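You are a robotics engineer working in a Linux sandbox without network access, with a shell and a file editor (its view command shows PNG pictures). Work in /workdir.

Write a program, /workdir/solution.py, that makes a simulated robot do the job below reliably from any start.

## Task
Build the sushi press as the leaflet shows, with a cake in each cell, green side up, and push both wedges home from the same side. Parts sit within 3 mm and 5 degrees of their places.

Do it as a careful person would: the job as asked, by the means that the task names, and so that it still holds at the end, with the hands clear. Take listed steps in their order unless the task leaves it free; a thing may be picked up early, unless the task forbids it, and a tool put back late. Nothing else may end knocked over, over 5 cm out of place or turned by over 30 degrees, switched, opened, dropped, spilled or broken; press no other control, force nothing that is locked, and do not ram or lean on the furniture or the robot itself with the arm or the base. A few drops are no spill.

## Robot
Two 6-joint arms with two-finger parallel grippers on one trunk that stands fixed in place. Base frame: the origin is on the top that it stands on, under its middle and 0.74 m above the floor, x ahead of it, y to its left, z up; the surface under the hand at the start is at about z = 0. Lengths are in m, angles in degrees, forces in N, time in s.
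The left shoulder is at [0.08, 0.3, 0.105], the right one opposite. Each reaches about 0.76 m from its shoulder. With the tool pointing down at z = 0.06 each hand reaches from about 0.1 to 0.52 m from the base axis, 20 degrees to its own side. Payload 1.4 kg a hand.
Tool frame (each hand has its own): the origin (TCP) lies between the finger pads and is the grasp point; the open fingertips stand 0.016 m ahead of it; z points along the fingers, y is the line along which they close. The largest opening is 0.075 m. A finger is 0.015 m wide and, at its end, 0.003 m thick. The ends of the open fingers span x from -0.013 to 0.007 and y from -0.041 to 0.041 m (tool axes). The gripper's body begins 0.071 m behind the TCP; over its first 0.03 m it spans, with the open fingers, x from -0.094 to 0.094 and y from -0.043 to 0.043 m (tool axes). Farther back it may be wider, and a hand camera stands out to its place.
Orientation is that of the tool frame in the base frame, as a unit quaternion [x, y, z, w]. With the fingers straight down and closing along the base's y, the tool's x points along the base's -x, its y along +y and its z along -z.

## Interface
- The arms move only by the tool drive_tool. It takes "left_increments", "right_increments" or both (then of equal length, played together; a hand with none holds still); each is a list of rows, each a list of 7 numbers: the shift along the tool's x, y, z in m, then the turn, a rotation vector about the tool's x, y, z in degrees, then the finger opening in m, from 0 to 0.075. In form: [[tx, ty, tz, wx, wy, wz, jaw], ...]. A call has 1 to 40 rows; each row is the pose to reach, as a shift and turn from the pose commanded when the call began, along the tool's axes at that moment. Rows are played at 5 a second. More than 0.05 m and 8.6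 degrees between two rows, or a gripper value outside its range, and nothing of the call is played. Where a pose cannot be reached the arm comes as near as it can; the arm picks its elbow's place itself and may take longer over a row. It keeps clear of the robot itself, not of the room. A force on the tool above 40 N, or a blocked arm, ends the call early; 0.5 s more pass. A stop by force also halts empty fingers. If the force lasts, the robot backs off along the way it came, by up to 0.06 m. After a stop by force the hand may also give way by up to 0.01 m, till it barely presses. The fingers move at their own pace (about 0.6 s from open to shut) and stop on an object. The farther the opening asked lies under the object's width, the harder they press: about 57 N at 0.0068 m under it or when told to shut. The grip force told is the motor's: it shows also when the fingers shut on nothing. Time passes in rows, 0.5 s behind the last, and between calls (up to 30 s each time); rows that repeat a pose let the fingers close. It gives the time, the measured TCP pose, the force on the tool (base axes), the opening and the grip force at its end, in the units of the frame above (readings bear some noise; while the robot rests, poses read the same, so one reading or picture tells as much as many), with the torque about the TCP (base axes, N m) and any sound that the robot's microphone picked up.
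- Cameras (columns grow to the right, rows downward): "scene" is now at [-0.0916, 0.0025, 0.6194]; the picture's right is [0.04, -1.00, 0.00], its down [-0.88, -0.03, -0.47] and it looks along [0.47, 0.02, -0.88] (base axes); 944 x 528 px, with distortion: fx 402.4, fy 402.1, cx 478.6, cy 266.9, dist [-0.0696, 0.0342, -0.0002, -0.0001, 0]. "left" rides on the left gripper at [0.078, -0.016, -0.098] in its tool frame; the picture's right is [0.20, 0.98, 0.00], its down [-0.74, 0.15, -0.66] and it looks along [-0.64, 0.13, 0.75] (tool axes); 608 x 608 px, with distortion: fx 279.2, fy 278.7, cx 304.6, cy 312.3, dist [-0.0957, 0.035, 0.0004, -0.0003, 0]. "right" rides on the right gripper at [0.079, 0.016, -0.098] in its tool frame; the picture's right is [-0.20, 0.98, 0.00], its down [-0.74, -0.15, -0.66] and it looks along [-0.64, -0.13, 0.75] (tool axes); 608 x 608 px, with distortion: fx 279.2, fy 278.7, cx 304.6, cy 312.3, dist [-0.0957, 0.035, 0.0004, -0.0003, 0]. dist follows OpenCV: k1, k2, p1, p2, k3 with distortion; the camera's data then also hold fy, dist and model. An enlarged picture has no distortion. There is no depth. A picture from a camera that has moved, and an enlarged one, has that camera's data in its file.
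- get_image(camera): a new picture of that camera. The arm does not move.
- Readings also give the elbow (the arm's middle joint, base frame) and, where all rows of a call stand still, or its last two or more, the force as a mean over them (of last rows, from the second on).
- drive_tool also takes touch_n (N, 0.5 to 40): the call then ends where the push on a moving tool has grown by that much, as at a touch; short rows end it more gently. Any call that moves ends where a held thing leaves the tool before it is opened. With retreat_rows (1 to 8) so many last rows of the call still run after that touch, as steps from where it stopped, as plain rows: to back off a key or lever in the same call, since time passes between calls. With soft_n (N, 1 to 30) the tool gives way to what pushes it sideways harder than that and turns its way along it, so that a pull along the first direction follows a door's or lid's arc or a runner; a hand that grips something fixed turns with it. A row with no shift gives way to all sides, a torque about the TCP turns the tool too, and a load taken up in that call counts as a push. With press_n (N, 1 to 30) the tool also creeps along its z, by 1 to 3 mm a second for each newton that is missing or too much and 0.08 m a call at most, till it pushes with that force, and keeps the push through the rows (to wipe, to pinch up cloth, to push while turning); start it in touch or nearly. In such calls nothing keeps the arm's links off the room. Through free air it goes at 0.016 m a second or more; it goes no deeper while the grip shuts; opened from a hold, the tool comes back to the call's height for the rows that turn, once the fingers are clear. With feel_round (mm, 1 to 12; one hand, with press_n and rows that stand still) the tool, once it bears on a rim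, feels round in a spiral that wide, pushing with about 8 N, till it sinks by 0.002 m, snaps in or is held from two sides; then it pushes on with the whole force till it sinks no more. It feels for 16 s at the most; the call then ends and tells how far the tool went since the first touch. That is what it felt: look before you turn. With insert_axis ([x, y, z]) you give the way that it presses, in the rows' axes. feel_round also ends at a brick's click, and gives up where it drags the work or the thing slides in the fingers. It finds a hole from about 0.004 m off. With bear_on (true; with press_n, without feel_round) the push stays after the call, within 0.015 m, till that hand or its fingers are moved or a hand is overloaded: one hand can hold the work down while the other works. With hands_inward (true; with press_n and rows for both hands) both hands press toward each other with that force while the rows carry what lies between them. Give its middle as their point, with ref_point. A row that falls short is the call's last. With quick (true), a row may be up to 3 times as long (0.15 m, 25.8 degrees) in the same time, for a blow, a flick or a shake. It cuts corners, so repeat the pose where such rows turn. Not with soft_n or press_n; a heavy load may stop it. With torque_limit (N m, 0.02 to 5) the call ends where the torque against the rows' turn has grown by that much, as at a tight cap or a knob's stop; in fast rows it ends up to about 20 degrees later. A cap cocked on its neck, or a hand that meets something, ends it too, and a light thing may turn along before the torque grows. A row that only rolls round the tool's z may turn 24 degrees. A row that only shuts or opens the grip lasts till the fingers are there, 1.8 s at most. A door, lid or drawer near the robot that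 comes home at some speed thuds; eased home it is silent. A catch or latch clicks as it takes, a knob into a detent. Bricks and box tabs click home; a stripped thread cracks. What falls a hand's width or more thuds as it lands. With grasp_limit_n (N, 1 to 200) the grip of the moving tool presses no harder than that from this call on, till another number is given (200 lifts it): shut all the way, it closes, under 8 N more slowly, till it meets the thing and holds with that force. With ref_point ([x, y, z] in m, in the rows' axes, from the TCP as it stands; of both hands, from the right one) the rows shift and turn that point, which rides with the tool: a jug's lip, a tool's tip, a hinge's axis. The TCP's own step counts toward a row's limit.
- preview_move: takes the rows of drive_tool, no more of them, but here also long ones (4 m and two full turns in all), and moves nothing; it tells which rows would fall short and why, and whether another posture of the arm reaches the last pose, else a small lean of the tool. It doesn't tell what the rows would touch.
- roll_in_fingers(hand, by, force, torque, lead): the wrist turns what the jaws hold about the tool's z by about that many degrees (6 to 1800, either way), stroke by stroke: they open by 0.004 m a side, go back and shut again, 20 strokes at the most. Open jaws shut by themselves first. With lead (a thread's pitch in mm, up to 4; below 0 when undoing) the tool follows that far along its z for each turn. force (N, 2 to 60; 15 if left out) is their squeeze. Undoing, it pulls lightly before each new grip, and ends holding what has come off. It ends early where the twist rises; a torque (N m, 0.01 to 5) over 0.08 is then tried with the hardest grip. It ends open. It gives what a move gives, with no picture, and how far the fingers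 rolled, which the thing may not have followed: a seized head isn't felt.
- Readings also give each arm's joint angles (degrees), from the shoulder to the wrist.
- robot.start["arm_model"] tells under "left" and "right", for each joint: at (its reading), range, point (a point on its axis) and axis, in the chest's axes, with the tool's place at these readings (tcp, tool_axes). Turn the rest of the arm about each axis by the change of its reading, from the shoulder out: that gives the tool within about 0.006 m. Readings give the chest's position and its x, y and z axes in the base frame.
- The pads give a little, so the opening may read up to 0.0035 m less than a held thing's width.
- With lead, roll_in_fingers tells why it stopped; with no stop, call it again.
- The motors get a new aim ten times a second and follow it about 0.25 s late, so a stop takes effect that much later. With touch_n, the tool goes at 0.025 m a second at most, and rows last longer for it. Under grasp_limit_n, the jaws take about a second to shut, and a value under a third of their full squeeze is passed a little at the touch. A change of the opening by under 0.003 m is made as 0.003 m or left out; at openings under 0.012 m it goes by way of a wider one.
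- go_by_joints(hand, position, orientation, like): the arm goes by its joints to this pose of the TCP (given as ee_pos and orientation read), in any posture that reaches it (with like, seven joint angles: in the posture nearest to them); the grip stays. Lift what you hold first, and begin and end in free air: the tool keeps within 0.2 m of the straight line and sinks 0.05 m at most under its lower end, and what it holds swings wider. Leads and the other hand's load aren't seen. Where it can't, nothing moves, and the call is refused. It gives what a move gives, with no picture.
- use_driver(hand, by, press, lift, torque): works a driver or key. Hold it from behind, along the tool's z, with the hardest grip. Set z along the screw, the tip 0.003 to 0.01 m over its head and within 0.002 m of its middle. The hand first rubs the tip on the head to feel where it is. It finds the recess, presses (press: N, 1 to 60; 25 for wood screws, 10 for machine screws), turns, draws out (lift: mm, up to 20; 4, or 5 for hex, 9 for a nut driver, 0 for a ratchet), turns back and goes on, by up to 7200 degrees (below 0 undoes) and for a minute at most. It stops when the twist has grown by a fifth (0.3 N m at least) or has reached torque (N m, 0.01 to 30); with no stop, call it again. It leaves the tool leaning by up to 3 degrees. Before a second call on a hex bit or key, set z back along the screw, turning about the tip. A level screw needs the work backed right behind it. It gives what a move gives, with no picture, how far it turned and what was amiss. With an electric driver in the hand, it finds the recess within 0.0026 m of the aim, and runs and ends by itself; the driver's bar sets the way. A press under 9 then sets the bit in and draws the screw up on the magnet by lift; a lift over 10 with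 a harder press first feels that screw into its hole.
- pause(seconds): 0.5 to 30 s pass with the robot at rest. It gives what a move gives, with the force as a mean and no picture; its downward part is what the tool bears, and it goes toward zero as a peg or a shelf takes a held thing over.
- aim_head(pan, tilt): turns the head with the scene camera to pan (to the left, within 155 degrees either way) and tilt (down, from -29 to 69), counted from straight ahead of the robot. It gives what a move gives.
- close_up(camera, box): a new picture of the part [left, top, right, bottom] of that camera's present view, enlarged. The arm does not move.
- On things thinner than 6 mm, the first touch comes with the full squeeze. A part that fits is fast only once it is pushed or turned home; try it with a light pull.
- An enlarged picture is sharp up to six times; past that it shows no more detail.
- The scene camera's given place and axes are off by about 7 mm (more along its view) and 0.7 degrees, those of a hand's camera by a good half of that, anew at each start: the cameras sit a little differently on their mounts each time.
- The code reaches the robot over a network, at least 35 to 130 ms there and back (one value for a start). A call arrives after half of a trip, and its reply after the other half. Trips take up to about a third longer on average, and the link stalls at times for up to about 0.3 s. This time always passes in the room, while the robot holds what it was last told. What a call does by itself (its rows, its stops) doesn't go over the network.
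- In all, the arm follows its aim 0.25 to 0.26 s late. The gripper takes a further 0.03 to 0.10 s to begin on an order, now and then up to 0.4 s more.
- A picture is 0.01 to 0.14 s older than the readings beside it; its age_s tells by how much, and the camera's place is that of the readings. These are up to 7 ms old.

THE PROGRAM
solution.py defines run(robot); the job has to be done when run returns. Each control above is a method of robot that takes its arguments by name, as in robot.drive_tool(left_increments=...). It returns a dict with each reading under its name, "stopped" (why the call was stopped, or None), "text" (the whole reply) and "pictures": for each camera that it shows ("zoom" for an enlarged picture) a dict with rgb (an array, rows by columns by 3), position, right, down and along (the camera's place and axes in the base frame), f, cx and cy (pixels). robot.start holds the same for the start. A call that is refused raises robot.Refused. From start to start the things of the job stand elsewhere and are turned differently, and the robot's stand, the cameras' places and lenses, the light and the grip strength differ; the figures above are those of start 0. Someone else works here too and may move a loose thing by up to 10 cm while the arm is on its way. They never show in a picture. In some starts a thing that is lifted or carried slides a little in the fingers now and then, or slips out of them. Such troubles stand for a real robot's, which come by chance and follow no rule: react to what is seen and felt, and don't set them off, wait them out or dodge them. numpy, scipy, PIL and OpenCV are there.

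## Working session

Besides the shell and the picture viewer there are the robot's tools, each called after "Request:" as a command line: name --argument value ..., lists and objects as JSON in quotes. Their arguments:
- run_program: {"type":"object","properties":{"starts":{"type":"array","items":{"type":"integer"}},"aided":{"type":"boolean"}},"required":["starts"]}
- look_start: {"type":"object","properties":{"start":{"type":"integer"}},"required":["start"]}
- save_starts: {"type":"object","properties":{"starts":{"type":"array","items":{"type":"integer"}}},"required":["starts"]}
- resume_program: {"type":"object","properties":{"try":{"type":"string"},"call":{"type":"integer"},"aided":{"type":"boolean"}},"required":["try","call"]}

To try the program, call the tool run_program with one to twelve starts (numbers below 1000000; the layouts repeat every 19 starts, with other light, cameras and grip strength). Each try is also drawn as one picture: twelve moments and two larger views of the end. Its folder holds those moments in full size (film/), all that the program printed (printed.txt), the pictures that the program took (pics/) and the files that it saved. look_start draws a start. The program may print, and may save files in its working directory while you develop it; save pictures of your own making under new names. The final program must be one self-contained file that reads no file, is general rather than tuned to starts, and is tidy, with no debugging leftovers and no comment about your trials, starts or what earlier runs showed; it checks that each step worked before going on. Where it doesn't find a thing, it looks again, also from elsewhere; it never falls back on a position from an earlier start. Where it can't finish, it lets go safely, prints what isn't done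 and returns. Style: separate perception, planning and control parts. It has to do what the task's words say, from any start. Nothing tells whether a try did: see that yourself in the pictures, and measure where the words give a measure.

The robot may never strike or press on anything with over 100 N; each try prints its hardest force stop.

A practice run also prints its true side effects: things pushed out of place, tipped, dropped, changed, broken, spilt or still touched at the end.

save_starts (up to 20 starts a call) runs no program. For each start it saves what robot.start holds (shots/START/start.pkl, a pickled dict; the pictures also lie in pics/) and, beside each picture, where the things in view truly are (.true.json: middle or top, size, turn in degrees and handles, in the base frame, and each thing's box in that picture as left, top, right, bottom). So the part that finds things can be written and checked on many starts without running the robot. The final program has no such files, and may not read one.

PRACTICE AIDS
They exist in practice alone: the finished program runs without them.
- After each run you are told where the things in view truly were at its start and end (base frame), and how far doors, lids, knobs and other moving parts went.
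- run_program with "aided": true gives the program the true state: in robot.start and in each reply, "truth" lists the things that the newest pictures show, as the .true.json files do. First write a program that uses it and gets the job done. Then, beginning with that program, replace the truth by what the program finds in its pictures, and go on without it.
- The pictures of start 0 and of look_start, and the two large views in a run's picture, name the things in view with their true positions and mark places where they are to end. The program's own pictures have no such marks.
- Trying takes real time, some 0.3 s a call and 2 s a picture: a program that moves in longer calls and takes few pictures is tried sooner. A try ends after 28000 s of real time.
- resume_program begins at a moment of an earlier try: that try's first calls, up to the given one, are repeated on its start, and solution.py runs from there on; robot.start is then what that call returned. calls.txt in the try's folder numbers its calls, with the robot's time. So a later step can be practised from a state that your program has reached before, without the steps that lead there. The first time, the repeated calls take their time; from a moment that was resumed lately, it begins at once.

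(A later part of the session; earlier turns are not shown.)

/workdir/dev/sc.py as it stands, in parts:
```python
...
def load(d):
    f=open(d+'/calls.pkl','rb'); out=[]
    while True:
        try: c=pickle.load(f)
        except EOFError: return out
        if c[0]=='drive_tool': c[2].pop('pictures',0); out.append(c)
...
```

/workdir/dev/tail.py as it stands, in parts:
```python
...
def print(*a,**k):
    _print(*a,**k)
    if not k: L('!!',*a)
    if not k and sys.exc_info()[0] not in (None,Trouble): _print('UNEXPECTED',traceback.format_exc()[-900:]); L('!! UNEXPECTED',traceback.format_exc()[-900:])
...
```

Request:
run_program --starts '[162,163,164,166,167,168,170,171,172,173,174,181]'

```text
start 162: the program ran to its end; ended at 1365 s after 711 calls; force stops 0; side effects: none; picture: runs/073_start162/film.png
truly, at the start (base frame, m): sushi press base middle [0.375, -0.14, 0.07], turned -90.0 degrees; long mould wall middle [0.265, 0.162, 0.03], turned -90.0 degrees; thick end wall middle [0.346, 0.386, 0.019], turned -3.0 degrees; thin divider middle [0.423, 0.192, 0.027], turned 0.0 degrees; long mould wall middle [0.323, 0.162, 0.03], turned -90.0 degrees; thick end wall middle [0.238, 0.159, 0.027], turned 95.0 degrees; thin divider middle [0.423, 0.132, 0.027], turned 0.0 degrees; knotweed sushi cake middle [0.221, -0.068, 0.015], turned 37.0 degrees; knotweed sushi cake middle [0.207, -0.251, 0.015], turned 107.0 degrees; knotweed sushi cake middle [0.074, -0.467, 0.015], turned 22.0 degrees; pressing lid middle [0.343, -0.404, 0.027], turned -90.0 degrees; cross bar middle [0.48, -0.62, 0.007], turned -145.0 degrees; wedge middle [0.43, -0.395, 0.018], turned -105.0 degrees; wedge middle [0.53, -0.299, 0.007], turned -83.0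 degrees; sushi mould board middle [0.365, 0.162, 0.008], turned -90.0 degrees; sushi cake board middle [0.365, -0.442, 0.004], turned -90.0 degrees
truly, at the end (base frame, m): sushi press base middle [0.375, -0.14, 0.07], turned -90.0 degrees; long mould wall middle [0.342, -0.14, 0.044], turned -90.0 degrees; thick end wall middle [0.375, -0.054, 0.047], turned 0.0 degrees; thin divider middle [0.376, -0.112, 0.047], turned 0.0 degrees; long mould wall middle [0.408, -0.14, 0.044], turned -90.0 degrees; thick end wall middle [0.376, -0.226, 0.047], turned 0.0 degrees; thin divider middle [0.376, -0.168, 0.047], turned 0.0 degrees; pressing lid middle [0.375, -0.141, 0.077], turned -90.0 degrees; cross bar middle [0.375, -0.14, 0.103], turned -90.0 degrees; wedge middle [0.37, -0.263, 0.12], turned -90.0 degrees; wedge middle [0.371, -0.018, 0.12], turned -90.0 degrees; blue tea bowl middle [0.027, -0.87, 0.023], turned -90.0 degrees; blue tea bowl middle [0.123, -0.838, 0.023], turned -90.0 degrees; sushi cake board middle [0.365, -0.442, 0.004], turned -90.0 degrees
The left wedge: the wedge has slipped from the fingers.
The press is built.

start 163: the program ran to its end; ended at 1138 s after 633 calls; force stops 0; side effects: none; picture: runs/073_start163/film.png
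truly, at the start (base frame, m): sushi press base middle [0.375, 0.06, 0.07], turned -90.0 degrees; long mould wall middle [0.264, 0.355, 0.03], turned -91.0 degrees; thick end wall middle [0.34, 0.561, 0.019], turned -39.0 degrees; thin divider middle [0.423, 0.382, 0.027], turned -1.0 degrees; long mould wall middle [0.322, 0.354, 0.03], turned -91.0 degrees; thick end wall middle [0.48, 0.246, 0.027], turned 60.0 degrees; thin divider middle [0.422, 0.322, 0.027], turned -1.0 degrees; knotweed sushi cake middle [0.248, -0.108, 0.022], turned 16.0 degrees; knotweed sushi cake middle [0.219, 0.131, 0.015], turned 165.0 degrees; knotweed sushi cake middle [0.359, -0.459, 0.015], turned -170.0 degrees; pressing lid middle [0.346, -0.177, 0.027], turned -96.0 degrees; cross bar middle [0.365, -0.35, 0.015], turned 0.0 degrees; wedge middle [0.53, -0.266, 0.015], turned -46.0 degrees; wedge middle [0.429, -0.404, 0.01], turned -92.0 degrees; sushi cake board middle [0.365, -0.242, 0.004], turned -90.0 degrees; sushi mould board middle [0.364, 0.353, 0.008], turned -91.0 degrees
truly, at the end (base frame, m): sushi press base middle [0.375, 0.06, 0.07], turned -90.0 degrees; long mould wall middle [0.408, 0.059, 0.044], turned -90.0 degrees; thick end wall middle [0.375, -0.027, 0.047], turned -180.0 degrees; thin divider middle [0.375, 0.087, 0.047], turned 0.0 degrees; long mould wall middle [0.342, 0.059, 0.044], turned 90.0 degrees; thick end wall middle [0.375, 0.145, 0.047], turned -180.0 degrees; thin divider middle [0.375, 0.032, 0.047], turned 0.0 degrees; knotweed sushi cake middle [0.375, 0.06, 0.043], turned 90.0 degrees; knotweed sushi cake middle [0.373, 0.003, 0.043], turned -90.0 degrees; pressing lid middle [0.376, 0.06, 0.077], turned -90.0 degrees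; cross bar middle [0.375, 0.059, 0.103], turned 90.0 degrees; wedge middle [0.371, 0.182, 0.12], turned -90.0 degrees; wedge middle [0.371, -0.062, 0.12], turned -90.0 degrees; blue tea bowl middle [0.027, -0.67, 0.023], turned -90.0 degrees; blue tea bowl middle [0.123, -0.638, 0.023], turned -90.0 degrees; side-handled teapot middle [0.078, -0.753, 0.031], turned -90.0 degrees
The left end wall: the end wall has slipped from the fingers.
The left end wall: the end wall did not come up with the fingers.
The press is built.

start 164: the program ran to its end; ended at 1112 s after 610 calls; force stops 0; side effects: none; picture: runs/073_start164/film.png
truly, at the start (base frame, m): sushi press base middle [0.379, -0.094, 0.07], turned -77.0 degrees; long mould wall middle [0.291, 0.202, 0.03], turned -89.0 degrees; thick end wall middle [0.553, 0.247, 0.023], turned -138.0 degrees; thin divider middle [0.449, 0.235, 0.027], turned 1.0 degrees; long mould wall middle [0.349, 0.203, 0.03], turned -89.0 degrees; thick end wall middle [0.246, 0.007, 0.019], turned 118.0 degrees; thin divider middle [0.45, 0.175, 0.027], turned 1.0 degrees; knotweed sushi cake middle [0.209, -0.205, 0.015], turned 1.0 degrees; knotweed sushi cake middle [0.276, -0.379, 0.023], turned -92.0 degrees; knotweed sushi cake middle [0.426, -0.587, 0.015], turned 58.0 degrees; pressing lid middle [0.343, -0.354, 0.027], turned -90.0 degrees; cross bar middle [0.365, -0.5, 0.015], turned 0.0 degrees; wedge middle [0.419, -0.301, 0.018], turned 149.0 degrees; wedge middle [0.497, -0.272, 0.018], turned 172.0 degrees; sushi mould board middle [0.391, 0.204, 0.008], turned -89.0 degrees; sushi cake board middle [0.365, -0.392, 0.004], turned -90.0 degrees
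truly, at the end (base frame, m): sushi press base middle [0.379, -0.094, 0.07], turned -77.0 degrees; long mould wall middle [0.347, -0.101, 0.044], turned -77.0 degrees; thick end wall middle [0.36, -0.01, 0.047], turned -167.0 degrees; thin divider middle [0.373, -0.066, 0.047], turned 13.0 degrees; long mould wall middle [0.412, -0.086, 0.044], turned -77.0 degrees; thick end wall middle [0.399, -0.177, 0.047], turned 13.0 degrees; thin divider middle [0.386, -0.121, 0.047], turned -167.0 degrees; pressing lid middle [0.38, -0.092, 0.077], turned 103.0 degrees; cross bar middle [0.379, -0.094, 0.103], turned -76.0 degrees; wedge middle [0.404, -0.213, 0.12], turned -77.0 degrees; wedge middle [0.347, 0.023, 0.12], turned -75.0 degrees; blue tea bowl middle [0.027, -0.82, 0.023], turned -90.0 degrees; blue tea bowl middle [0.123, -0.788, 0.023], turned -90.0 degrees; side-handled teapot middle [0.078, -0.903, 0.031], turned -90.0 degrees
The press is built.

start 166: the program ran to its end; ended at 2375 s after 1010 calls; force stops 0; side effects: none; picture: runs/073_start166/film.png
truly, at the start (base frame, m): sushi press base middle [0.375, -0.04, 0.07], turned -90.0 degrees; long mould wall middle [0.277, 0.247, 0.03], turned -87.0 degrees; thick end wall middle [0.421, 0.453, 0.019], turned 168.0 degrees; thin divider middle [0.433, 0.287, 0.027], turned 3.0 degrees; long mould wall middle [0.335, 0.251, 0.03], turned -87.0 degrees; thick end wall middle [0.154, 0.025, 0.019], turned 108.0 degrees; thin divider middle [0.436, 0.227, 0.027], turned 3.0 degrees; knotweed sushi cake middle [0.256, -0.085, 0.015], turned -19.0 degrees; knotweed sushi cake middle [0.22, -0.515, 0.019], turned -82.0 degrees; pressing lid middle [0.343, -0.333,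 0.027], turned -96.0 degrees; cross bar middle [0.432, -0.534, 0.013], turned 9.0 degrees; wedge middle [0.254, 0.038, 0.01], turned -14.0 degrees; wedge middle [0.24, -0.347, 0.018], turned 13.0 degrees; sushi mould board middle [0.376, 0.254, 0.008], turned -87.0 degrees; sushi cake board middle [0.361, -0.373, 0.004], turned -96.0 degrees; sushi press leaflet middle [0.639, -0.04, 0.133], turned -90.0 degrees
truly, at the end (base frame, m): sushi press base middle [0.47, -0.036, 0.07], turned -83.0 degrees; long mould wall middle [0.437, -0.04, 0.044], turned -83.0 degrees; thick end wall middle [0.49, 0.235, 0.018], turned -78.0 degrees; thin divider middle [0.432, 0.29, 0.027], turned 3.0 degrees; long mould wall middle [0.503, -0.031, 0.044], turned -83.0 degrees; thick end wall middle [0.459, 0.05, 0.047], turned -172.0 degrees; thin divider middle [0.436, 0.245, 0.024], turned 3.0 degrees; knotweed sushi cake middle [0.256, -0.085, 0.015], turned -19.0 degrees; knotweed sushi cake middle [0.216, -0.423, 0.023], turned 80.0 degrees; knotweed sushi cake middle [0.22, -0.515, 0.019], turned -82.0 degrees; pressing lid middle [0.343, -0.333, 0.027], turned -96.0 degrees; cross bar middle [0.432, -0.534, 0.013], turned 9.0 degrees; wedge middle [0.254, 0.038, 0.01], turned -14.0 degrees; wedge middle [0.24, -0.347, 0.018], turned 13.0 degrees; blue tea bowl middle [0.027, -0.77, 0.023], turned -90.0 degrees; blue tea bowl middle [0.123, -0.738, 0.023], turned -90.0 degrees
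truly, parts that move: door lever turns from 0 (shut) to 40 (open) degrees: -0 at the start, -0 to -0 on the way, -0 at the end
The far long wall: the press has been moved.
The left end wall: the end wall has slipped from the fingers.
The right end wall: a end wall is not to be found.
The right end wall: a end wall is not to be found.
The right end wall: a end wall is not to be found.
The right end wall: a end wall is not to be found.
The right end wall: a end wall is not to be found.
The right end wall: the fingers did not close on the end wall as they should.
The right end wall: a end wall is not to be found.
Not in place: right end wall, left divider, right divider, middle cake, left cake, right cake, lid, bar, left wedge, right wedge.

start 167: the program ran to its end; ended at 971 s after 570 calls; force stops 0; side effects: none; picture: runs/073_start167/film.png
truly, at the start (base frame, m): sushi press base middle [0.375, -0.04, 0.07], turned -90.0 degrees; long mould wall middle [0.273, 0.249, 0.03], turned -88.0 degrees; thick end wall middle [0.515, 0.387, 0.025], turned 3.0 degrees; thin divider middle [0.429, 0.285, 0.027], turned 2.0 degrees; long mould wall middle [0.331, 0.251, 0.03], turned -88.0 degrees; thick end wall middle [0.244, 0.051, 0.019], turned -149.0 degrees; thin divider middle [0.432, 0.225, 0.027], turned 2.0 degrees; knotweed sushi cake middle [0.231, -0.053, 0.015], turned 12.0 degrees; knotweed sushi cake middle [0.444, -0.399, 0.023], turned 81.0 degrees; knotweed sushi cake middle [0.159, -0.211, 0.019], turned -59.0 degrees; pressing lid middle [0.292, -0.258, 0.027], turned -24.0 degrees; cross bar middle [0.293, -0.537, 0.007], turned 4.0 degrees; wedge middle [0.49, -0.341, 0.016], turned -64.0 degrees; wedge middle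 [0.296, -0.41, 0.018], turned 75.0 degrees; sushi mould board middle [0.373, 0.253, 0.008], turned -88.0 degrees; sushi cake board middle [0.327, -0.34, 0.004], turned -93.0 degrees
truly, at the end (base frame, m): sushi press base middle [0.375, -0.04, 0.07], turned -90.0 degrees; long mould wall middle [0.342, -0.04, 0.044], turned 90.0 degrees; thick end wall middle [0.375, 0.047, 0.047], turned 0.0 degrees; thin divider middle [0.374, -0.067, 0.047], turned 0.0 degrees; long mould wall middle [0.408, -0.04, 0.044], turned -90.0 degrees; thick end wall middle [0.375, -0.125, 0.047], turned 180.0 degrees; thin divider middle [0.374, -0.011, 0.047], turned 0.0 degrees; pressing lid middle [0.374, -0.038, 0.077], turned 90.0 degrees; cross bar middle [0.375, -0.039, 0.103], turned 90.0 degrees; wedge middle [0.37, 0.082, 0.12], turned -90.0 degrees; wedge middle [0.37, -0.162, 0.12], turned -91.0 degrees; blue tea bowl middle [0.027, -0.77, 0.023], turned -90.0 degrees; blue tea bowl middle [0.123, -0.738, 0.023], turned -90.0 degrees; side-handled teapot middle [0.078, -0.853, 0.031], turned -90.0 degrees; ringed tea tray middle [0.25, -0.845, 0.006], turned -90.0 degrees
The middle cake: the fingers met something on their way to the cake.
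The press is built.

start 168: the program ran to its end; ended at 1847 s after 915 calls; force stops 0; side effects: none; picture: runs/073_start168/film.png
truly, at the start (base frame, m): sushi press base middle [0.327, -0.038, 0.07], turned -89.0 degrees; long mould wall middle [0.229, 0.27, 0.03], turned -88.0 degrees; thick end wall middle [0.344, 0.421, 0.025], turned -76.0 degrees; thin divider middle [0.386, 0.306, 0.027], turned 2.0 degrees; long mould wall middle [0.287, 0.272, 0.03], turned -88.0 degrees; thick end wall middle [0.216, -0.077, 0.019], turned -75.0 degrees; thin divider middle [0.388, 0.246, 0.027], turned 2.0 degrees; knotweed sushi cake middle [0.435, -0.195, 0.02], turned 161.0 degrees; knotweed sushi cake middle [0.105, -0.161, 0.015], turned -133.0 degrees; knotweed sushi cake middle [0.383, -0.27, 0.023], turned 2.0 degrees; pressing lid middle [0.299, -0.33, 0.027], turned -104.0 degrees; cross bar middle [0.315, -0.45, 0.015], turned 0.0 degrees; wedge middle [0.295, -0.53, 0.01], turned -80.0 degrees; wedge middle [0.068, -0.463, 0.01], turned 61.0 degrees; sushi mould board middle [0.329, 0.273, 0.008], turned -88.0 degrees; sushi cake board middle [0.315, -0.342, 0.004], turned -90.0 degrees
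truly, at the end (base frame, m): sushi press base middle [0.327, -0.038, 0.07], turned -89.0 degrees; long mould wall middle [0.36, -0.038, 0.044], turned -89.0 degrees; thick end wall middle [0.325, 0.048, 0.047], turned -179.0 degrees; thin divider middle [0.328, -0.066, 0.047], turned 0.0 degrees; long mould wall middle [0.294, -0.038, 0.044], turned 91.0 degrees; thick end wall middle [0.329, -0.124, 0.047], turned -179.0 degrees; thin divider middle [0.327, -0.011, 0.047], turned 1.0 degrees; knotweed sushi cake middle [0.324, 0.017, 0.043], turned 91.0 degrees; knotweed sushi cake middle [0.199, -0.088, 0.015], turned -99.0 degrees; knotweed sushi cake middle [0.329, -0.038, 0.043], turned 89.0 degrees; pressing lid middle [0.299, -0.33, 0.027], turned -104.0 degrees; cross bar middle [0.315, -0.45, 0.015], turned 0.0 degrees; wedge middle [0.295, -0.53, 0.01], turned -80.0 degrees; wedge middle [-0.011, -0.442, 0.01], turned 59.0 degrees; blue tea bowl middle [0.073, -0.738, 0.023], turned -90.0 degrees; blue tea bowl middle [-0.023, -0.77, 0.023], turned -90.0 degrees
The right cake: the cake has slipped from the fingers.
The right cake does not sit in its place.
The right cake: a cake is not to be found.
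The right cake does not sit in its place.
The right cake: a cake is not to be found.
The right cake does not sit in its place.
The right cake: a cake is not to be found.
The right cake does not sit in its place.
The right cake: a cake is not to be found.
The right cake does not sit in its place.
The right cake: a cake is not to be found.
The right cake does not sit in its place.
The right cake: a cake is not to be found.
The right cake does not sit in its place.
The right cake: a cake is not to be found.
Not in place: right cake, lid, bar, left wedge, right wedge.

start 170: the program ran to its end; ended at 981 s after 570 calls; force stops 0; side effects: none; picture: runs/073_start170/film.png
truly, at the start (base frame, m): sushi press base middle [0.377, -0.033, 0.07], turned -87.0 degrees; long mould wall middle [0.266, 0.296, 0.03], turned -93.0 degrees; thick end wall middle [0.432, 0.404, 0.027], turned 1.0 degrees; thin divider middle [0.426, 0.316, 0.027], turned -3.0 degrees; long mould wall middle [0.324, 0.292, 0.03], turned -93.0 degrees; thick end wall middle [0.487, 0.118, 0.023], turned -77.0 degrees; thin divider middle [0.422, 0.257, 0.027], turned -3.0 degrees; knotweed sushi cake middle [0.201, -0.101, 0.015], turned -82.0 degrees; knotweed sushi cake middle [0.257, -0.326, 0.023], turned -92.0 degrees; knotweed sushi cake middle [0.147, -0.191, 0.015], turned 143.0 degrees; pressing lid middle [0.343, -0.304, 0.027], turned -90.0 degrees; cross bar middle [0.279, -0.519, 0.007], turned 155.0 degrees; wedge middle [0.486, -0.136, 0.01], turned 54.0 degrees; wedge middle [0.473, -0.347, 0.018], turned -123.0 degrees; sushi mould board middle [0.366, 0.29, 0.008], turned -93.0 degrees; sushi cake board middle [0.365, -0.342, 0.004], turned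 -90.0 degrees
truly, at the end (base frame, m): sushi press base middle [0.377, -0.033, 0.07], turned -87.0 degrees; long mould wall middle [0.344, -0.035, 0.044], turned 93.0 degrees; thick end wall middle [0.372, 0.053, 0.047], turned 3.0 degrees; thin divider middle [0.379, -0.061, 0.047], turned 4.0 degrees; long mould wall middle [0.411, -0.031, 0.044], turned -87.0 degrees; thick end wall middle [0.382, -0.119, 0.047], turned 3.0 degrees; thin divider middle [0.376, -0.005, 0.047], turned 3.0 degrees; pressing lid middle [0.379, -0.033, 0.077], turned -87.0 degrees; cross bar middle [0.377, -0.033, 0.103], turned -87.0 degrees; wedge middle [0.379, -0.155, 0.12], turned -86.0 degrees; wedge middle [0.366, 0.088, 0.12], turned -86.0 degrees; blue tea bowl middle [0.027, -0.77, 0.023], turned -90.0 degrees; blue tea bowl middle [0.123, -0.738, 0.023], turned -90.0 degrees; side-handled teapot middle [0.078, -0.853, 0.031], turned -90.0 degrees; teapot lid middle [0.023, -0.955, 0.014], turned -90.0 degrees; ringed tea tray middle [0.25, -0.845, 0.006], turned -90.0 degrees
The middle cake stuck short of its place.
The press is built.

start 171: the program ran to its end; ended at 1360 s after 748 calls; force stops 0; side effects: none; picture: runs/073_start171/film.png
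truly, at the start (base frame, m): sushi press base middle [0.328, 0.007, 0.07], turned -85.0 degrees; long mould wall middle [0.208, 0.323, 0.03], turned -89.0 degrees; thick end wall middle [0.151, 0.34, 0.005], turned -98.0 degrees; thin divider middle [0.366, 0.355, 0.027], turned 1.0 degrees; long mould wall middle [0.266, 0.324, 0.03], turned -89.0 degrees; thick end wall middle [0.505, 0.342, 0.019], turned 73.0 degrees; thin divider middle [0.367, 0.295, 0.027], turned 1.0 degrees; knotweed sushi cake middle [0.211, -0.082, 0.015], turned -108.0 degrees; knotweed sushi cake middle [0.177, -0.329, 0.023], turned -164.0 degrees; knotweed sushi cake middle [0.228, -0.48, 0.015], turned 92.0 degrees; pressing lid middle [0.301, -0.252, 0.027], turned -92.0 degrees; cross bar middle [0.318, -0.399, 0.015], turned -2.0 degrees; wedge middle [0.438, -0.075, 0.01], turned 171.0 degrees; wedge middle [0.232, -0.2, 0.018], turned 128.0 degrees; sushi cake board middle [0.322, -0.291, 0.004], turned -92.0 degrees; sushi mould board middle [0.308, 0.325, 0.008], turned -89.0 degrees
truly, at the end (base frame, m): sushi press base middle [0.327, 0.007, 0.07], turned -85.0 degrees; long mould wall middle [0.36, 0.01, 0.044], turned 94.0 degrees; thick end wall middle [0.334, -0.078, 0.047], turned -175.0 degrees; thin divider middle [0.325, 0.035, 0.047], turned 5.0 degrees; long mould wall middle [0.294, 0.005, 0.044], turned 94.0 degrees; thick end wall middle [0.32, 0.093, 0.047], turned 5.0 degrees; thin divider middle [0.329, -0.021, 0.047], turned 5.0 degrees; knotweed sushi cake middle [0.327, 0.008, 0.043], turned -85.0 degrees; knotweed sushi cake middle [0.332, -0.05, 0.043], turned 94.0 degrees; pressing lid middle [0.327, 0.007, 0.077], turned -85.0 degrees;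 cross bar middle [0.327, 0.007, 0.103], turned 95.0 degrees; wedge middle [0.313, 0.128, 0.12], turned -84.0 degrees; wedge middle [0.332, -0.115, 0.12], turned -86.0 degrees; blue tea bowl middle [-0.023, -0.72, 0.023], turned -90.0 degrees; blue tea bowl middle [0.073, -0.688, 0.023], turned -90.0 degrees; side-handled teapot middle [0.028, -0.803, 0.031], turned -90.0 degrees
The middle cake: the fingers did not close on the cake as they should.
The middle cake: the fingers met something on their way to the cake.
The press is built.

start 172: the program ran to its end; ended at 1056 s after 620 calls; force stops 0; side effects: none; picture: runs/073_start172/film.png
truly, at the start (base frame, m): sushi press base middle [0.325, 0.01, 0.07], turned -90.0 degrees; long mould wall middle [0.22, 0.307, 0.03], turned -92.0 degrees; thick end wall middle [0.415, 0.505, 0.019], turned -35.0 degrees; thin divider middle [0.38, 0.331, 0.027], turned -2.0 degrees; long mould wall middle [0.278, 0.305, 0.03], turned -92.0 degrees; thick end wall middle [0.479, 0.363, 0.024], turned 174.0 degrees; thin divider middle [0.377, 0.271, 0.027], turned -2.0 degrees; knotweed sushi cake middle [0.215, 0.049, 0.015], turned 142.0 degrees; knotweed sushi cake middle [0.088, -0.145, 0.015], turned -53.0 degrees; knotweed sushi cake middle [0.239, -0.373, 0.023], turned -69.0 degrees; pressing lid middle [0.317, -0.224, 0.027], turned 51.0 degrees; cross bar middle [0.206, -0.491, 0.007], turned -162.0 degrees; wedge middle [0.463, -0.3, 0.018], turned -38.0 degrees; wedge middle [0.431, -0.103, 0.01], turned 165.0 degrees; sushi mould board middle [0.32, 0.303, 0.008], turned -92.0 degrees; sushi cake board middle [0.315, -0.292, 0.004], turned -90.0 degrees
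truly, at the end (base frame, m): sushi press base middle [0.325, 0.01, 0.07], turned -90.0 degrees; long mould wall middle [0.358, 0.011, 0.044], turned 90.0 degrees; thick end wall middle [0.325, 0.097, 0.047], turned 180.0 degrees; thin divider middle [0.325, -0.017, 0.047], turned 0.0 degrees; long mould wall middle [0.292, 0.011, 0.044], turned 90.0 degrees; thick end wall middle [0.325, -0.075, 0.047], turned -180.0 degrees; thin divider middle [0.325, 0.039, 0.047], turned 0.0 degrees; knotweed sushi cake middle [0.324, -0.045, 0.043], turned -90.0 degrees; knotweed sushi cake middle [0.327, 0.01, 0.043], turned 90.0 degrees; pressing lid middle [0.326, 0.011, 0.077], turned 90.0 degrees; cross bar middle [0.325, 0.01, 0.103], turned -90.0 degrees; wedge middle [0.321, -0.112, 0.12], turned -90.0 degrees; wedge middle [0.321, 0.133, 0.12], turned -91.0 degrees; blue tea bowl middle [-0.023, -0.72, 0.023], turned -90.0 degrees; blue tea bowl middle [0.073, -0.688, 0.023], turned -90.0 degrees; side-handled teapot middle [0.028, -0.803, 0.031], turned -90.0 degrees
The right wedge stuck short of its place.
The right wedge stuck short of its place.
The right wedge stuck short of its place.
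The press is built.

start 173: the program ran to its end; ended at 984 s after 555 calls; force stops 0; side effects: none; picture: runs/073_start173/film.png
truly, at the start (base frame, m): sushi press base middle [0.325, -0.09, 0.07], turned -90.0 degrees; long mould wall middle [0.215, 0.212, 0.03], turned -90.0 degrees; thick end wall middle [0.504, 0.234, 0.019], turned -97.0 degrees; thin divider middle [0.373, 0.242, 0.027], turned 0.0 degrees; long mould wall middle [0.273, 0.212, 0.03], turned -90.0 degrees; thick end wall middle [0.197, 0.008, 0.019], turned -36.0 degrees; thin divider middle [0.373, 0.182, 0.027], turned 0.0 degrees; knotweed sushi cake middle [0.289, -0.479, 0.023], turned 139.0 degrees; knotweed sushi cake middle [0.383, -0.279, 0.023], turned 102.0 degrees; knotweed sushi cake middle [0.207, -0.242, 0.022], turned 70.0 degrees; pressing lid middle [0.296, -0.338, 0.027], turned -90.0 degrees; cross bar middle [0.182, -0.615, 0.007], turned -163.0 degrees; wedge middle [0.212, -0.128, 0.01], turned 8.0 degrees; wedge middle [0.365, -0.48, 0.018], turned 94.0 degrees; sushi cake board middle [0.319, -0.376, 0.004], turned -90.0 degrees; sushi mould board middle [0.315, 0.212, 0.008], turned -90.0 degrees
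truly, at the end (base frame, m): sushi press base middle [0.325, -0.09, 0.07], turned -90.0 degrees; long mould wall middle [0.292, -0.09, 0.044], turned -90.0 degrees; thick end wall middle [0.325, -0.004, 0.047], turned 180.0 degrees; thin divider middle [0.325, -0.118, 0.047], turned 0.0 degrees; long mould wall middle [0.358, -0.09, 0.044], turned -90.0 degrees; thick end wall middle [0.326, -0.176, 0.047], turned -180.0 degrees; thin divider middle [0.325, -0.062, 0.047], turned 0.0 degrees; pressing lid middle [0.326, -0.091, 0.077], turned -90.0 degrees; cross bar middle [0.325, -0.09, 0.103], turned 90.0 degrees; wedge middle [0.321, -0.212, 0.12], turned -91.0 degrees; wedge middle [0.321, 0.032, 0.12], turned -90.0 degrees; blue tea bowl middle [0.073, -0.788, 0.023], turned -90.0 degrees; side-handled teapot middle [0.028, -0.903, 0.031], turned -90.0 degrees; sushi cake board middle [0.319, -0.376, 0.004], turned -90.0 degrees
The press is built.

start 174: the program ran to its end; ended at 2001 s after 1218 calls; force stops 0; side effects: none; picture: runs/073_start174/film.png
truly, at the start (base frame, m): sushi press base middle [0.375, 0.01, 0.07], turned -90.0 degrees; long mould wall middle [0.265, 0.312, 0.03], turned -90.0 degrees; thick end wall middle [0.554, 0.351, 0.019], turned 136.0 degrees; thin divider middle [0.423, 0.342, 0.027], turned 0.0 degrees; long mould wall middle [0.323, 0.312, 0.03], turned -90.0 degrees; thick end wall middle [0.209, 0.101, 0.019], turned 85.0 degrees; thin divider middle [0.423, 0.282, 0.027], turned 0.0 degrees; knotweed sushi cake middle [0.161, -0.188, 0.02], turned 12.0 degrees; knotweed sushi cake middle [0.47, -0.332, 0.023], turned 85.0 degrees; knotweed sushi cake middle [0.396, -0.361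, 0.023], turned -4.0 degrees; pressing lid middle [0.321, -0.3, 0.027], turned -97.0 degrees; cross bar middle [0.293, -0.482, 0.007], turned 179.0 degrees; wedge middle [0.249, 0.018, 0.01], turned -72.0 degrees; sushi mould board middle [0.365, 0.312, 0.008], turned -90.0 degrees; sushi cake board middle [0.33, -0.308, 0.004], turned -91.0 degrees; sushi press leaflet middle [0.624, 0.02, 0.133], turned -87.0 degrees
truly, at the end (base frame, m): sushi press base middle [0.384, 0.008, 0.07], turned -86.0 degrees; long mould wall middle [0.351, 0.006, 0.044], turned 94.0 degrees; thick end wall middle [0.378, 0.095, 0.047], turned -176.0 degrees; thin divider middle [0.386, -0.019, 0.047], turned 4.0 degrees; long mould wall middle [0.417, 0.011, 0.044], turned -86.0 degrees; thick end wall middle [0.39, -0.077, 0.047], turned 4.0 degrees; thin divider middle [0.382, 0.037, 0.047], turned 4.0 degrees; pressing lid middle [0.383, 0.01, 0.077], turned -86.0 degrees; cross bar middle [0.385, 0.008, 0.103], turned -86.0 degrees; wedge middle [0.389, -0.114, 0.12], turned -86.0 degrees; wedge middle [0.371, 0.13, 0.12], turned -85.0 degrees; blue tea bowl middle [0.027, -0.72, 0.023], turned -90.0 degrees; blue tea bowl middle [0.123, -0.688, 0.023], turned -90.0 degrees; side-handled teapot middle [0.078, -0.803, 0.031], turned -90.0 degrees; ringed tea tray middle [0.25, -0.795, 0.006], turned -90.0 degrees; copper tea caddy middle [0.123, -0.918, 0.034], turned -90.0 degrees
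The right end wall stuck short of its place.
The right end wall stuck short of its place.
The right end wall stuck short of its place.
The left cake: a pose is beyond the reach of the right arm.
The left cake: a pose is beyond the reach of the right arm.
The left cake: a pose is beyond the reach of the right arm.
The left cake: the fingers did not close on the cake as they should.
The right wedge stuck short of its place.
The right wedge stuck short of its place.
The right wedge stuck short of its place.
The right wedge stuck short of its place.
The right wedge stuck short of its place.
The right wedge stuck short of its place.
The right wedge stuck short of its place.
The right wedge stuck short of its place.
The right wedge stuck short of its place.
The right wedge stuck short of its place.
The right wedge stuck short of its place.
The right wedge stuck short of its place.
The right wedge stuck short of its place.
The right wedge stuck short of its place.
The right wedge stuck short of its place.
The right wedge stuck short of its place.
The right wedge stuck short of its place.
The right wedge stuck short of its place.
The right wedge does not sit in its place.
The press is built.

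start 181: the program ran to its end; ended at 1130 s after 604 calls; force stops 0; side effects: none; picture: runs/073_start181/film.png
truly, at the start (base frame, m): sushi press base middle [0.375, -0.14, 0.07], turned -90.0 degrees; long mould wall middle [0.265, 0.162, 0.03], turned -90.0 degrees; thick end wall middle [0.346, 0.386, 0.019], turned -3.0 degrees; thin divider middle [0.423, 0.192, 0.027], turned 0.0 degrees; long mould wall middle [0.323, 0.162, 0.03], turned -90.0 degrees; thick end wall middle [0.238, 0.159, 0.027], turned 95.0 degrees; thin divider middle [0.423, 0.132, 0.027], turned 0.0 degrees; knotweed sushi cake middle [0.221, -0.068, 0.015], turned 37.0 degrees; knotweed sushi cake middle [0.207, -0.251, 0.015], turned 107.0 degrees; knotweed sushi cake middle [0.074, -0.467, 0.015], turned 22.0 degrees; pressing lid middle [0.343, -0.404, 0.027], turned -90.0 degrees; cross bar middle [0.48, -0.62, 0.007], turned -145.0 degrees; wedge middle [0.43, -0.395, 0.018], turned -105.0 degrees; wedge middle [0.53, -0.299, 0.007], turned -83.0 degrees; sushi mould board middle [0.365, 0.162, 0.008], turned -90.0 degrees; sushi cake board middle [0.365, -0.442, 0.004], turned -90.0 degrees
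truly, at the end (base frame, m): sushi press base middle [0.375, -0.14, 0.07], turned -90.0 degrees; long mould wall middle [0.342, -0.14, 0.044], turned -90.0 degrees; thick end wall middle [0.376, -0.054, 0.047], turned 0.0 degrees; thin divider middle [0.376, -0.112, 0.047], turned 0.0 degrees; long mould wall middle [0.408, -0.14, 0.044], turned -90.0 degrees; thick end wall middle [0.376, -0.226, 0.047], turned 0.0 degrees; thin divider middle [0.376, -0.168, 0.047], turned 0.0 degrees; pressing lid middle [0.375, -0.141, 0.077], turned -90.0 degrees; cross bar middle [0.375, -0.14, 0.103], turned -90.0 degrees; wedge middle [0.37, -0.262, 0.12], turned -90.0 degrees; wedge middle [0.371, -0.018, 0.12], turned -89.0 degrees; blue tea bowl middle [0.123, -0.838, 0.023], turned -90.0 degrees; sushi cake board middle [0.365, -0.442, 0.004], turned -90.0 degrees
The press is built.
```

```bash
cd /workdir; cmp solution.py final_073.txt; ls runs/073_start166/film runs/073_start168/film; wc -l runs/073_start16[68]/calls.txt
```

```text
runs/073_start166/film:
00_0s.png
01_79s.png
02_132s.png
03_224s.png
04_357s.png
05_565s.png
06_786s.png
07_1082s.png
08_1336s.png
09_1651s.png
10_1935s.png
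11_2375s.png

runs/073_start168/film:
00_0s.png
01_81s.png
02_118s.png
03_205s.png
04_297s.png
05_458s.png
06_636s.png
07_927s.png
08_1083s.png
09_1337s.png
10_1563s.png
11_1847s.png
 1010 runs/073_start166/calls.txt
  915 runs/073_start168/calls.txt
 1925 total
```

View /workdir/runs/073_start166/film.png

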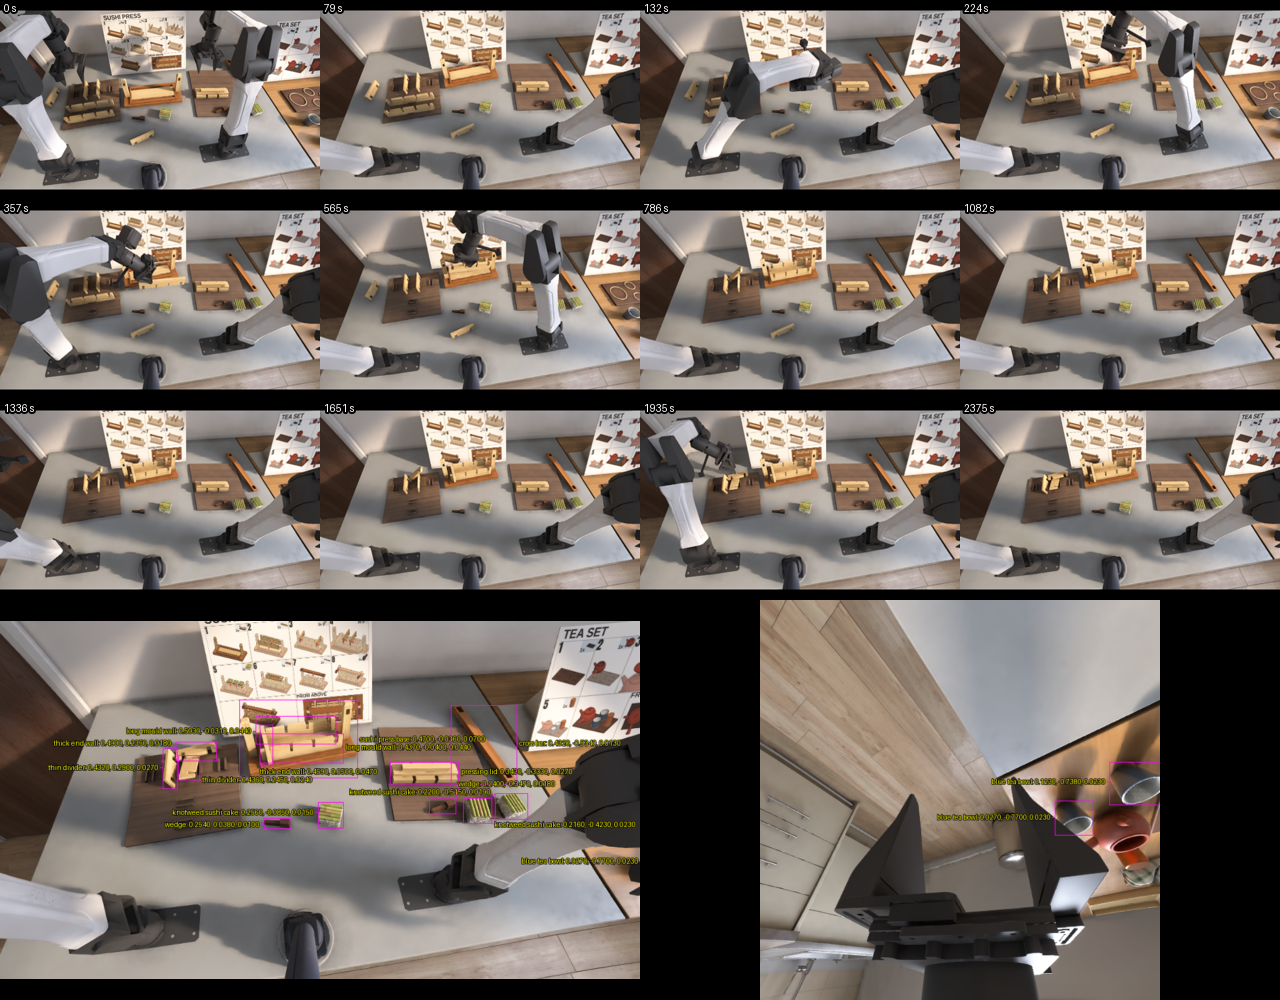

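View /workdir/runs/073_start168/film.png

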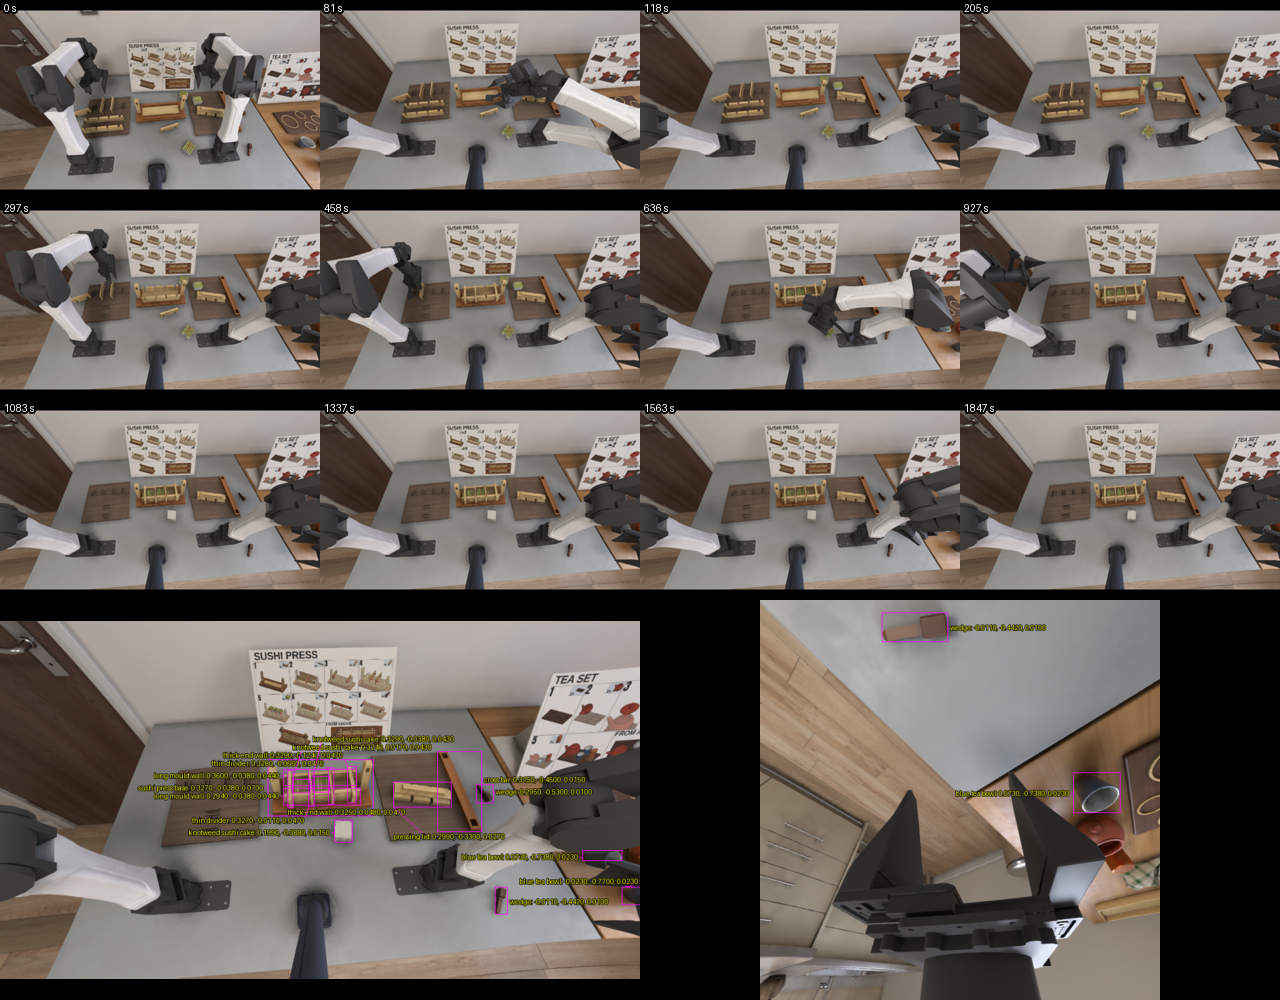

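```bash
cd /workdir && grep -n -A12 "^RESTS\|^UPRIGHT\|^def lying" src/24_shapes.py | head -50; grep -n -B1 -A22 "def grips_of" src/52_grips.py; sed -n 1,60p src/52_grips.py; python - <<'EOF'
import json,glob
for r in ('168','166'):
    fs=sorted(glob.glob('/workdir/runs/073_start%s/pics/*_zoom.json'%r),key=lambda f:int(f.split('/')[-1].split('_')[0]))
    print(r,len(fs),' '.join('%s:%s%d'%(f.split('/')[-1].split('_')[0],'S' if (p:=json.load(open(f)))['position'][2]>0.58 and p['position'][0]<0 else 'h',p['f']) for f in fs[-42:]))
EOF
```

```text
93:UPRIGHT, ON_FACE, ON_END, OVERTURNED = np.eye(4), turn(X, 90 * DEG), turn(Y, 90 * DEG), turn(X, math.pi)
94-WALL_RESTS = [(UPRIGHT, 0), (ON_FACE, 2), (OVERTURNED, 2)]
95:RESTS = {'long wall': WALL_RESTS, 'end wall': WALL_RESTS + [(ON_END, 1)], 'divider': WALL_RESTS,
96-         'cake': [(UPRIGHT, 0), (ON_FACE, 1), (ON_END, 1), (OVERTURNED, 2)],
97-         'lid': WALL_RESTS + [(turn(X, 131 * DEG), 3)],
98-         'bar': [(UPRIGHT, 0), (ON_FACE, 2)],
99-         'wedge': [(UPRIGHT, 0), (ON_END, 2), (inverse(ON_END), 2), (turn(Y, math.pi), 2), (ON_FACE, 1)]}
100-COUNTS = {'base': 1, 'mould board': 1, 'cake board': 1, 'long wall': 2, 'lid': 1, 'bar': 1, 'cake': 3,
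101-          'end wall': 2, 'divider': 2, 'wedge': 2}
102-
103-
104-@functools.cache
105-def squashed_cake(axis, share):
106-    """A cake that the fingers have squeezed to that share of its width along one axis."""
107-    cake, scale = SHAPES['cake'], np.where(np.arange(3) == axis, share, 1.0)
--
113:def lying(kind, rest, spot=(0, 0, 0), yaw=0.0):
114-    """The pose of a thing that lies that way with its middle over the spot."""
115-    shape = SHAPES[kind]
116-    middle = apply(rest, shape.centre)
117-    return pose(spot) @ turn(Z, yaw) @ shift(-middle[0], -middle[1], -apply(rest, shape.corners)[:, 2].min()) @ rest
89-@functools.cache
90:def grips_of(kind):
91-    """The square grips of a kind of part in which the pads cover enough of it, and their poses as one array."""
92-    grips = []
93-    for faces in PINCHES[kind]:
94-        y, u, v = np.roll(np.eye(3), -faces[0], 0)
95-        for anchor, angle, depth in itertools.product(faces[3], np.arange(0, 360, 15) * DEG, (-8, -5, -2, 1, 4)):
96-            z = math.cos(angle) * u + math.sin(angle) * v
97-            grips += [Pinch(kind, faces, frame((np.array(anchor) + depth * z) * MM, z, closing) @ OFF_PAD)
98-                      for closing in (y, -y)]
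99-    grips = [grip for grip in grips if grip.cost < math.inf]
100-    return grips, np.array([grip.T for grip in grips])
101-
102-
103-PART_SPACES = {kind: Space([Node(np.eye(4), SHAPES[kind])]) for kind in PINCHES}
104-PART_CLOUDS = {kind: Cloud(skin(SHAPES[kind].solids, 6 * MM)) for kind in PINCHES}


# ======================================================================================
# Planning: ways to hold each kind of part
# ======================================================================================
WIDEST = 75 * MM
PAD = pose((1.5 * MM, 0, 8 * MM))
OFF_PAD = inverse(PAD)
PAD_SPACING = 2.0
PAD_POINTS = MM * np.array([(x, 0, z) for z in np.arange(-9, 16, PAD_SPACING)
                            for x in np.arange(6, -18 + 0.875 * max(z, 0), -PAD_SPACING)])


def cross_wall_pinches(thickness):
    return [(1, thickness, 0, [(x, 0, 30) for x in (0, -8, 8, -16, 16, -46, 46)] + [(x, 0, 7) for x in (0, -14, 14)]),
            (2, 38, 0.5, [(x, 0, 19) for x in (0, -17, 17, -44, 44)]),
            (0, 54.8, 2, [(0, 0, 6)])]


# Pairs of opposite faces: their axis, their distance, a price for using them, and points midway between them (mm).
TAPERED = [(2, 11.5, 1.5, [(0, 12, 5.75)]), (2, 10.7, 1.5, [(0, 20, 5.35)])]
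PINCHES = {'long wall': [(1, 10, 0, [(x, 0, z) for x in (0, -56, 56) for z in (36, 8)]),
                         (2, 44, 1, [(x, 0, 22) for x in (0, -56, 56)]),
                         (0, 48.8, 1, [(x, 0, 38) for x in (0, -56, 56)]),
                         (0, 11.4, 1, [(x, 0, 38) for x in (-97.3, 97.3)])],
           'end wall': cross_wall_pinches(10),
           'divider': cross_wall_pinches(6),
           'cake': [(1, 50, 0, [(x, 0, z) for x in (0, -13, 13) for z in (23, 8)]),
                    (0, 45, 0, [(0, y, z) for y in (0, -15, 15) for z in (23, 8)]),
                    (2, 29.8, 1, [(0, 0, 14.9), (0, -15, 14.9), (0, 15, 14.9), (-18, 0, 14.9), (18, 0, 14.9)])],
           'lid': [(1, 15.8, 0, [(x, 0, 35) for x in (0, -25, 25, -50, 50)]),
                   (1, 29.6, 0.5, [(x, 0, 25) for x in (0, -40, 40, -72, 72)]),
                   (1, 54.4, 1, [(x, 0, 9) for x in (0, -56, 56)]),
                   (2, 38, 1, [(x, 0, 19) for x in (0, -50, 50)]),
                   (0, 48.8, 1, [(0, y, 8) for y in (-20, 20)])],
           'bar': [(1, 30, 0, [(x, 0, 8) for x in (0, -20, 20, -40, 40, -65, 65, -90, 90)]),
                   (2, 14, 1, [(x, y, 7) for x in (0, -50, 50) for y in (-8, 8)])],
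           'wedge': [(0, 13.8, 0, [(0, y, z) for y in (-19, -24) for z in (11, 15)]),
                     (2, 19.9, 0, [(0, -19, 9.95)]),
                     (0, 8, 1, [(0, 4, 7), (0, 18, 6)]),
                     (1, 60, 1, [(0, 0, 5)])] + TAPERED}


class Grip:
    """The tool's pose in a part's frame, and the part's width between the pads."""

    def __init__(self, kind, T, width):
        self.kind, self.T, self.width, self.gaps = kind, T, width, {}

    def own_gap(self, jaw, mount):
        """The gap between the opened hand and the part itself."""
        if jaw not in self.gaps:
            self.gaps[jaw] = PART_SPACES[self.kind].gap(hand_clouds(self.T, jaw, mount))
        return self.gaps[jaw]


class Pinch(Grip):
    """A planned grip on a pair of faces, with a price for how poorly it holds.

    A cake, which bears only a light squeeze, asks for more of the pads and for a grip nearer its middle.
168 229 785:h260 795:h260 807:h260 810:h260 814:h260 817:h260 820:S1012 821:S955 822:S1299 823:S1212 824:S359 827:h1207 830:h1208 833:h260 838:h260 846:h260 851:h260 855:h260 858:h260 867:h260 874:h260 885:h260 888:h260 894:S1012 895:S955 896:S1299 897:S1212 898:S359 901:h1215 904:h1205 907:h260 912:h260 916:h260 924:h260 930:h260 934:h260 942:h260 947:h260 953:h260 963:h260 966:h260 973:h260
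166 271 902:h260 907:h260 911:h260 915:h260 923:h260 932:h260 941:h260 944:h260 951:h260 963:h260 970:h260 975:h965 976:h260 982:h802 983:h260 987:h260 990:S1002 991:S890 992:S1321 993:S1169 994:S430 998:h260 1002:h779 1003:h260 1007:h260 1009:S1002 1010:S890 1011:S1321 1012:S1169 1013:S430 1016:h260 1020:h260 1024:h260 1028:h260 1036:h260 1044:h260 1047:h260 1055:h260 1061:h260 1065:h260 1069:h260 1072:h260
```

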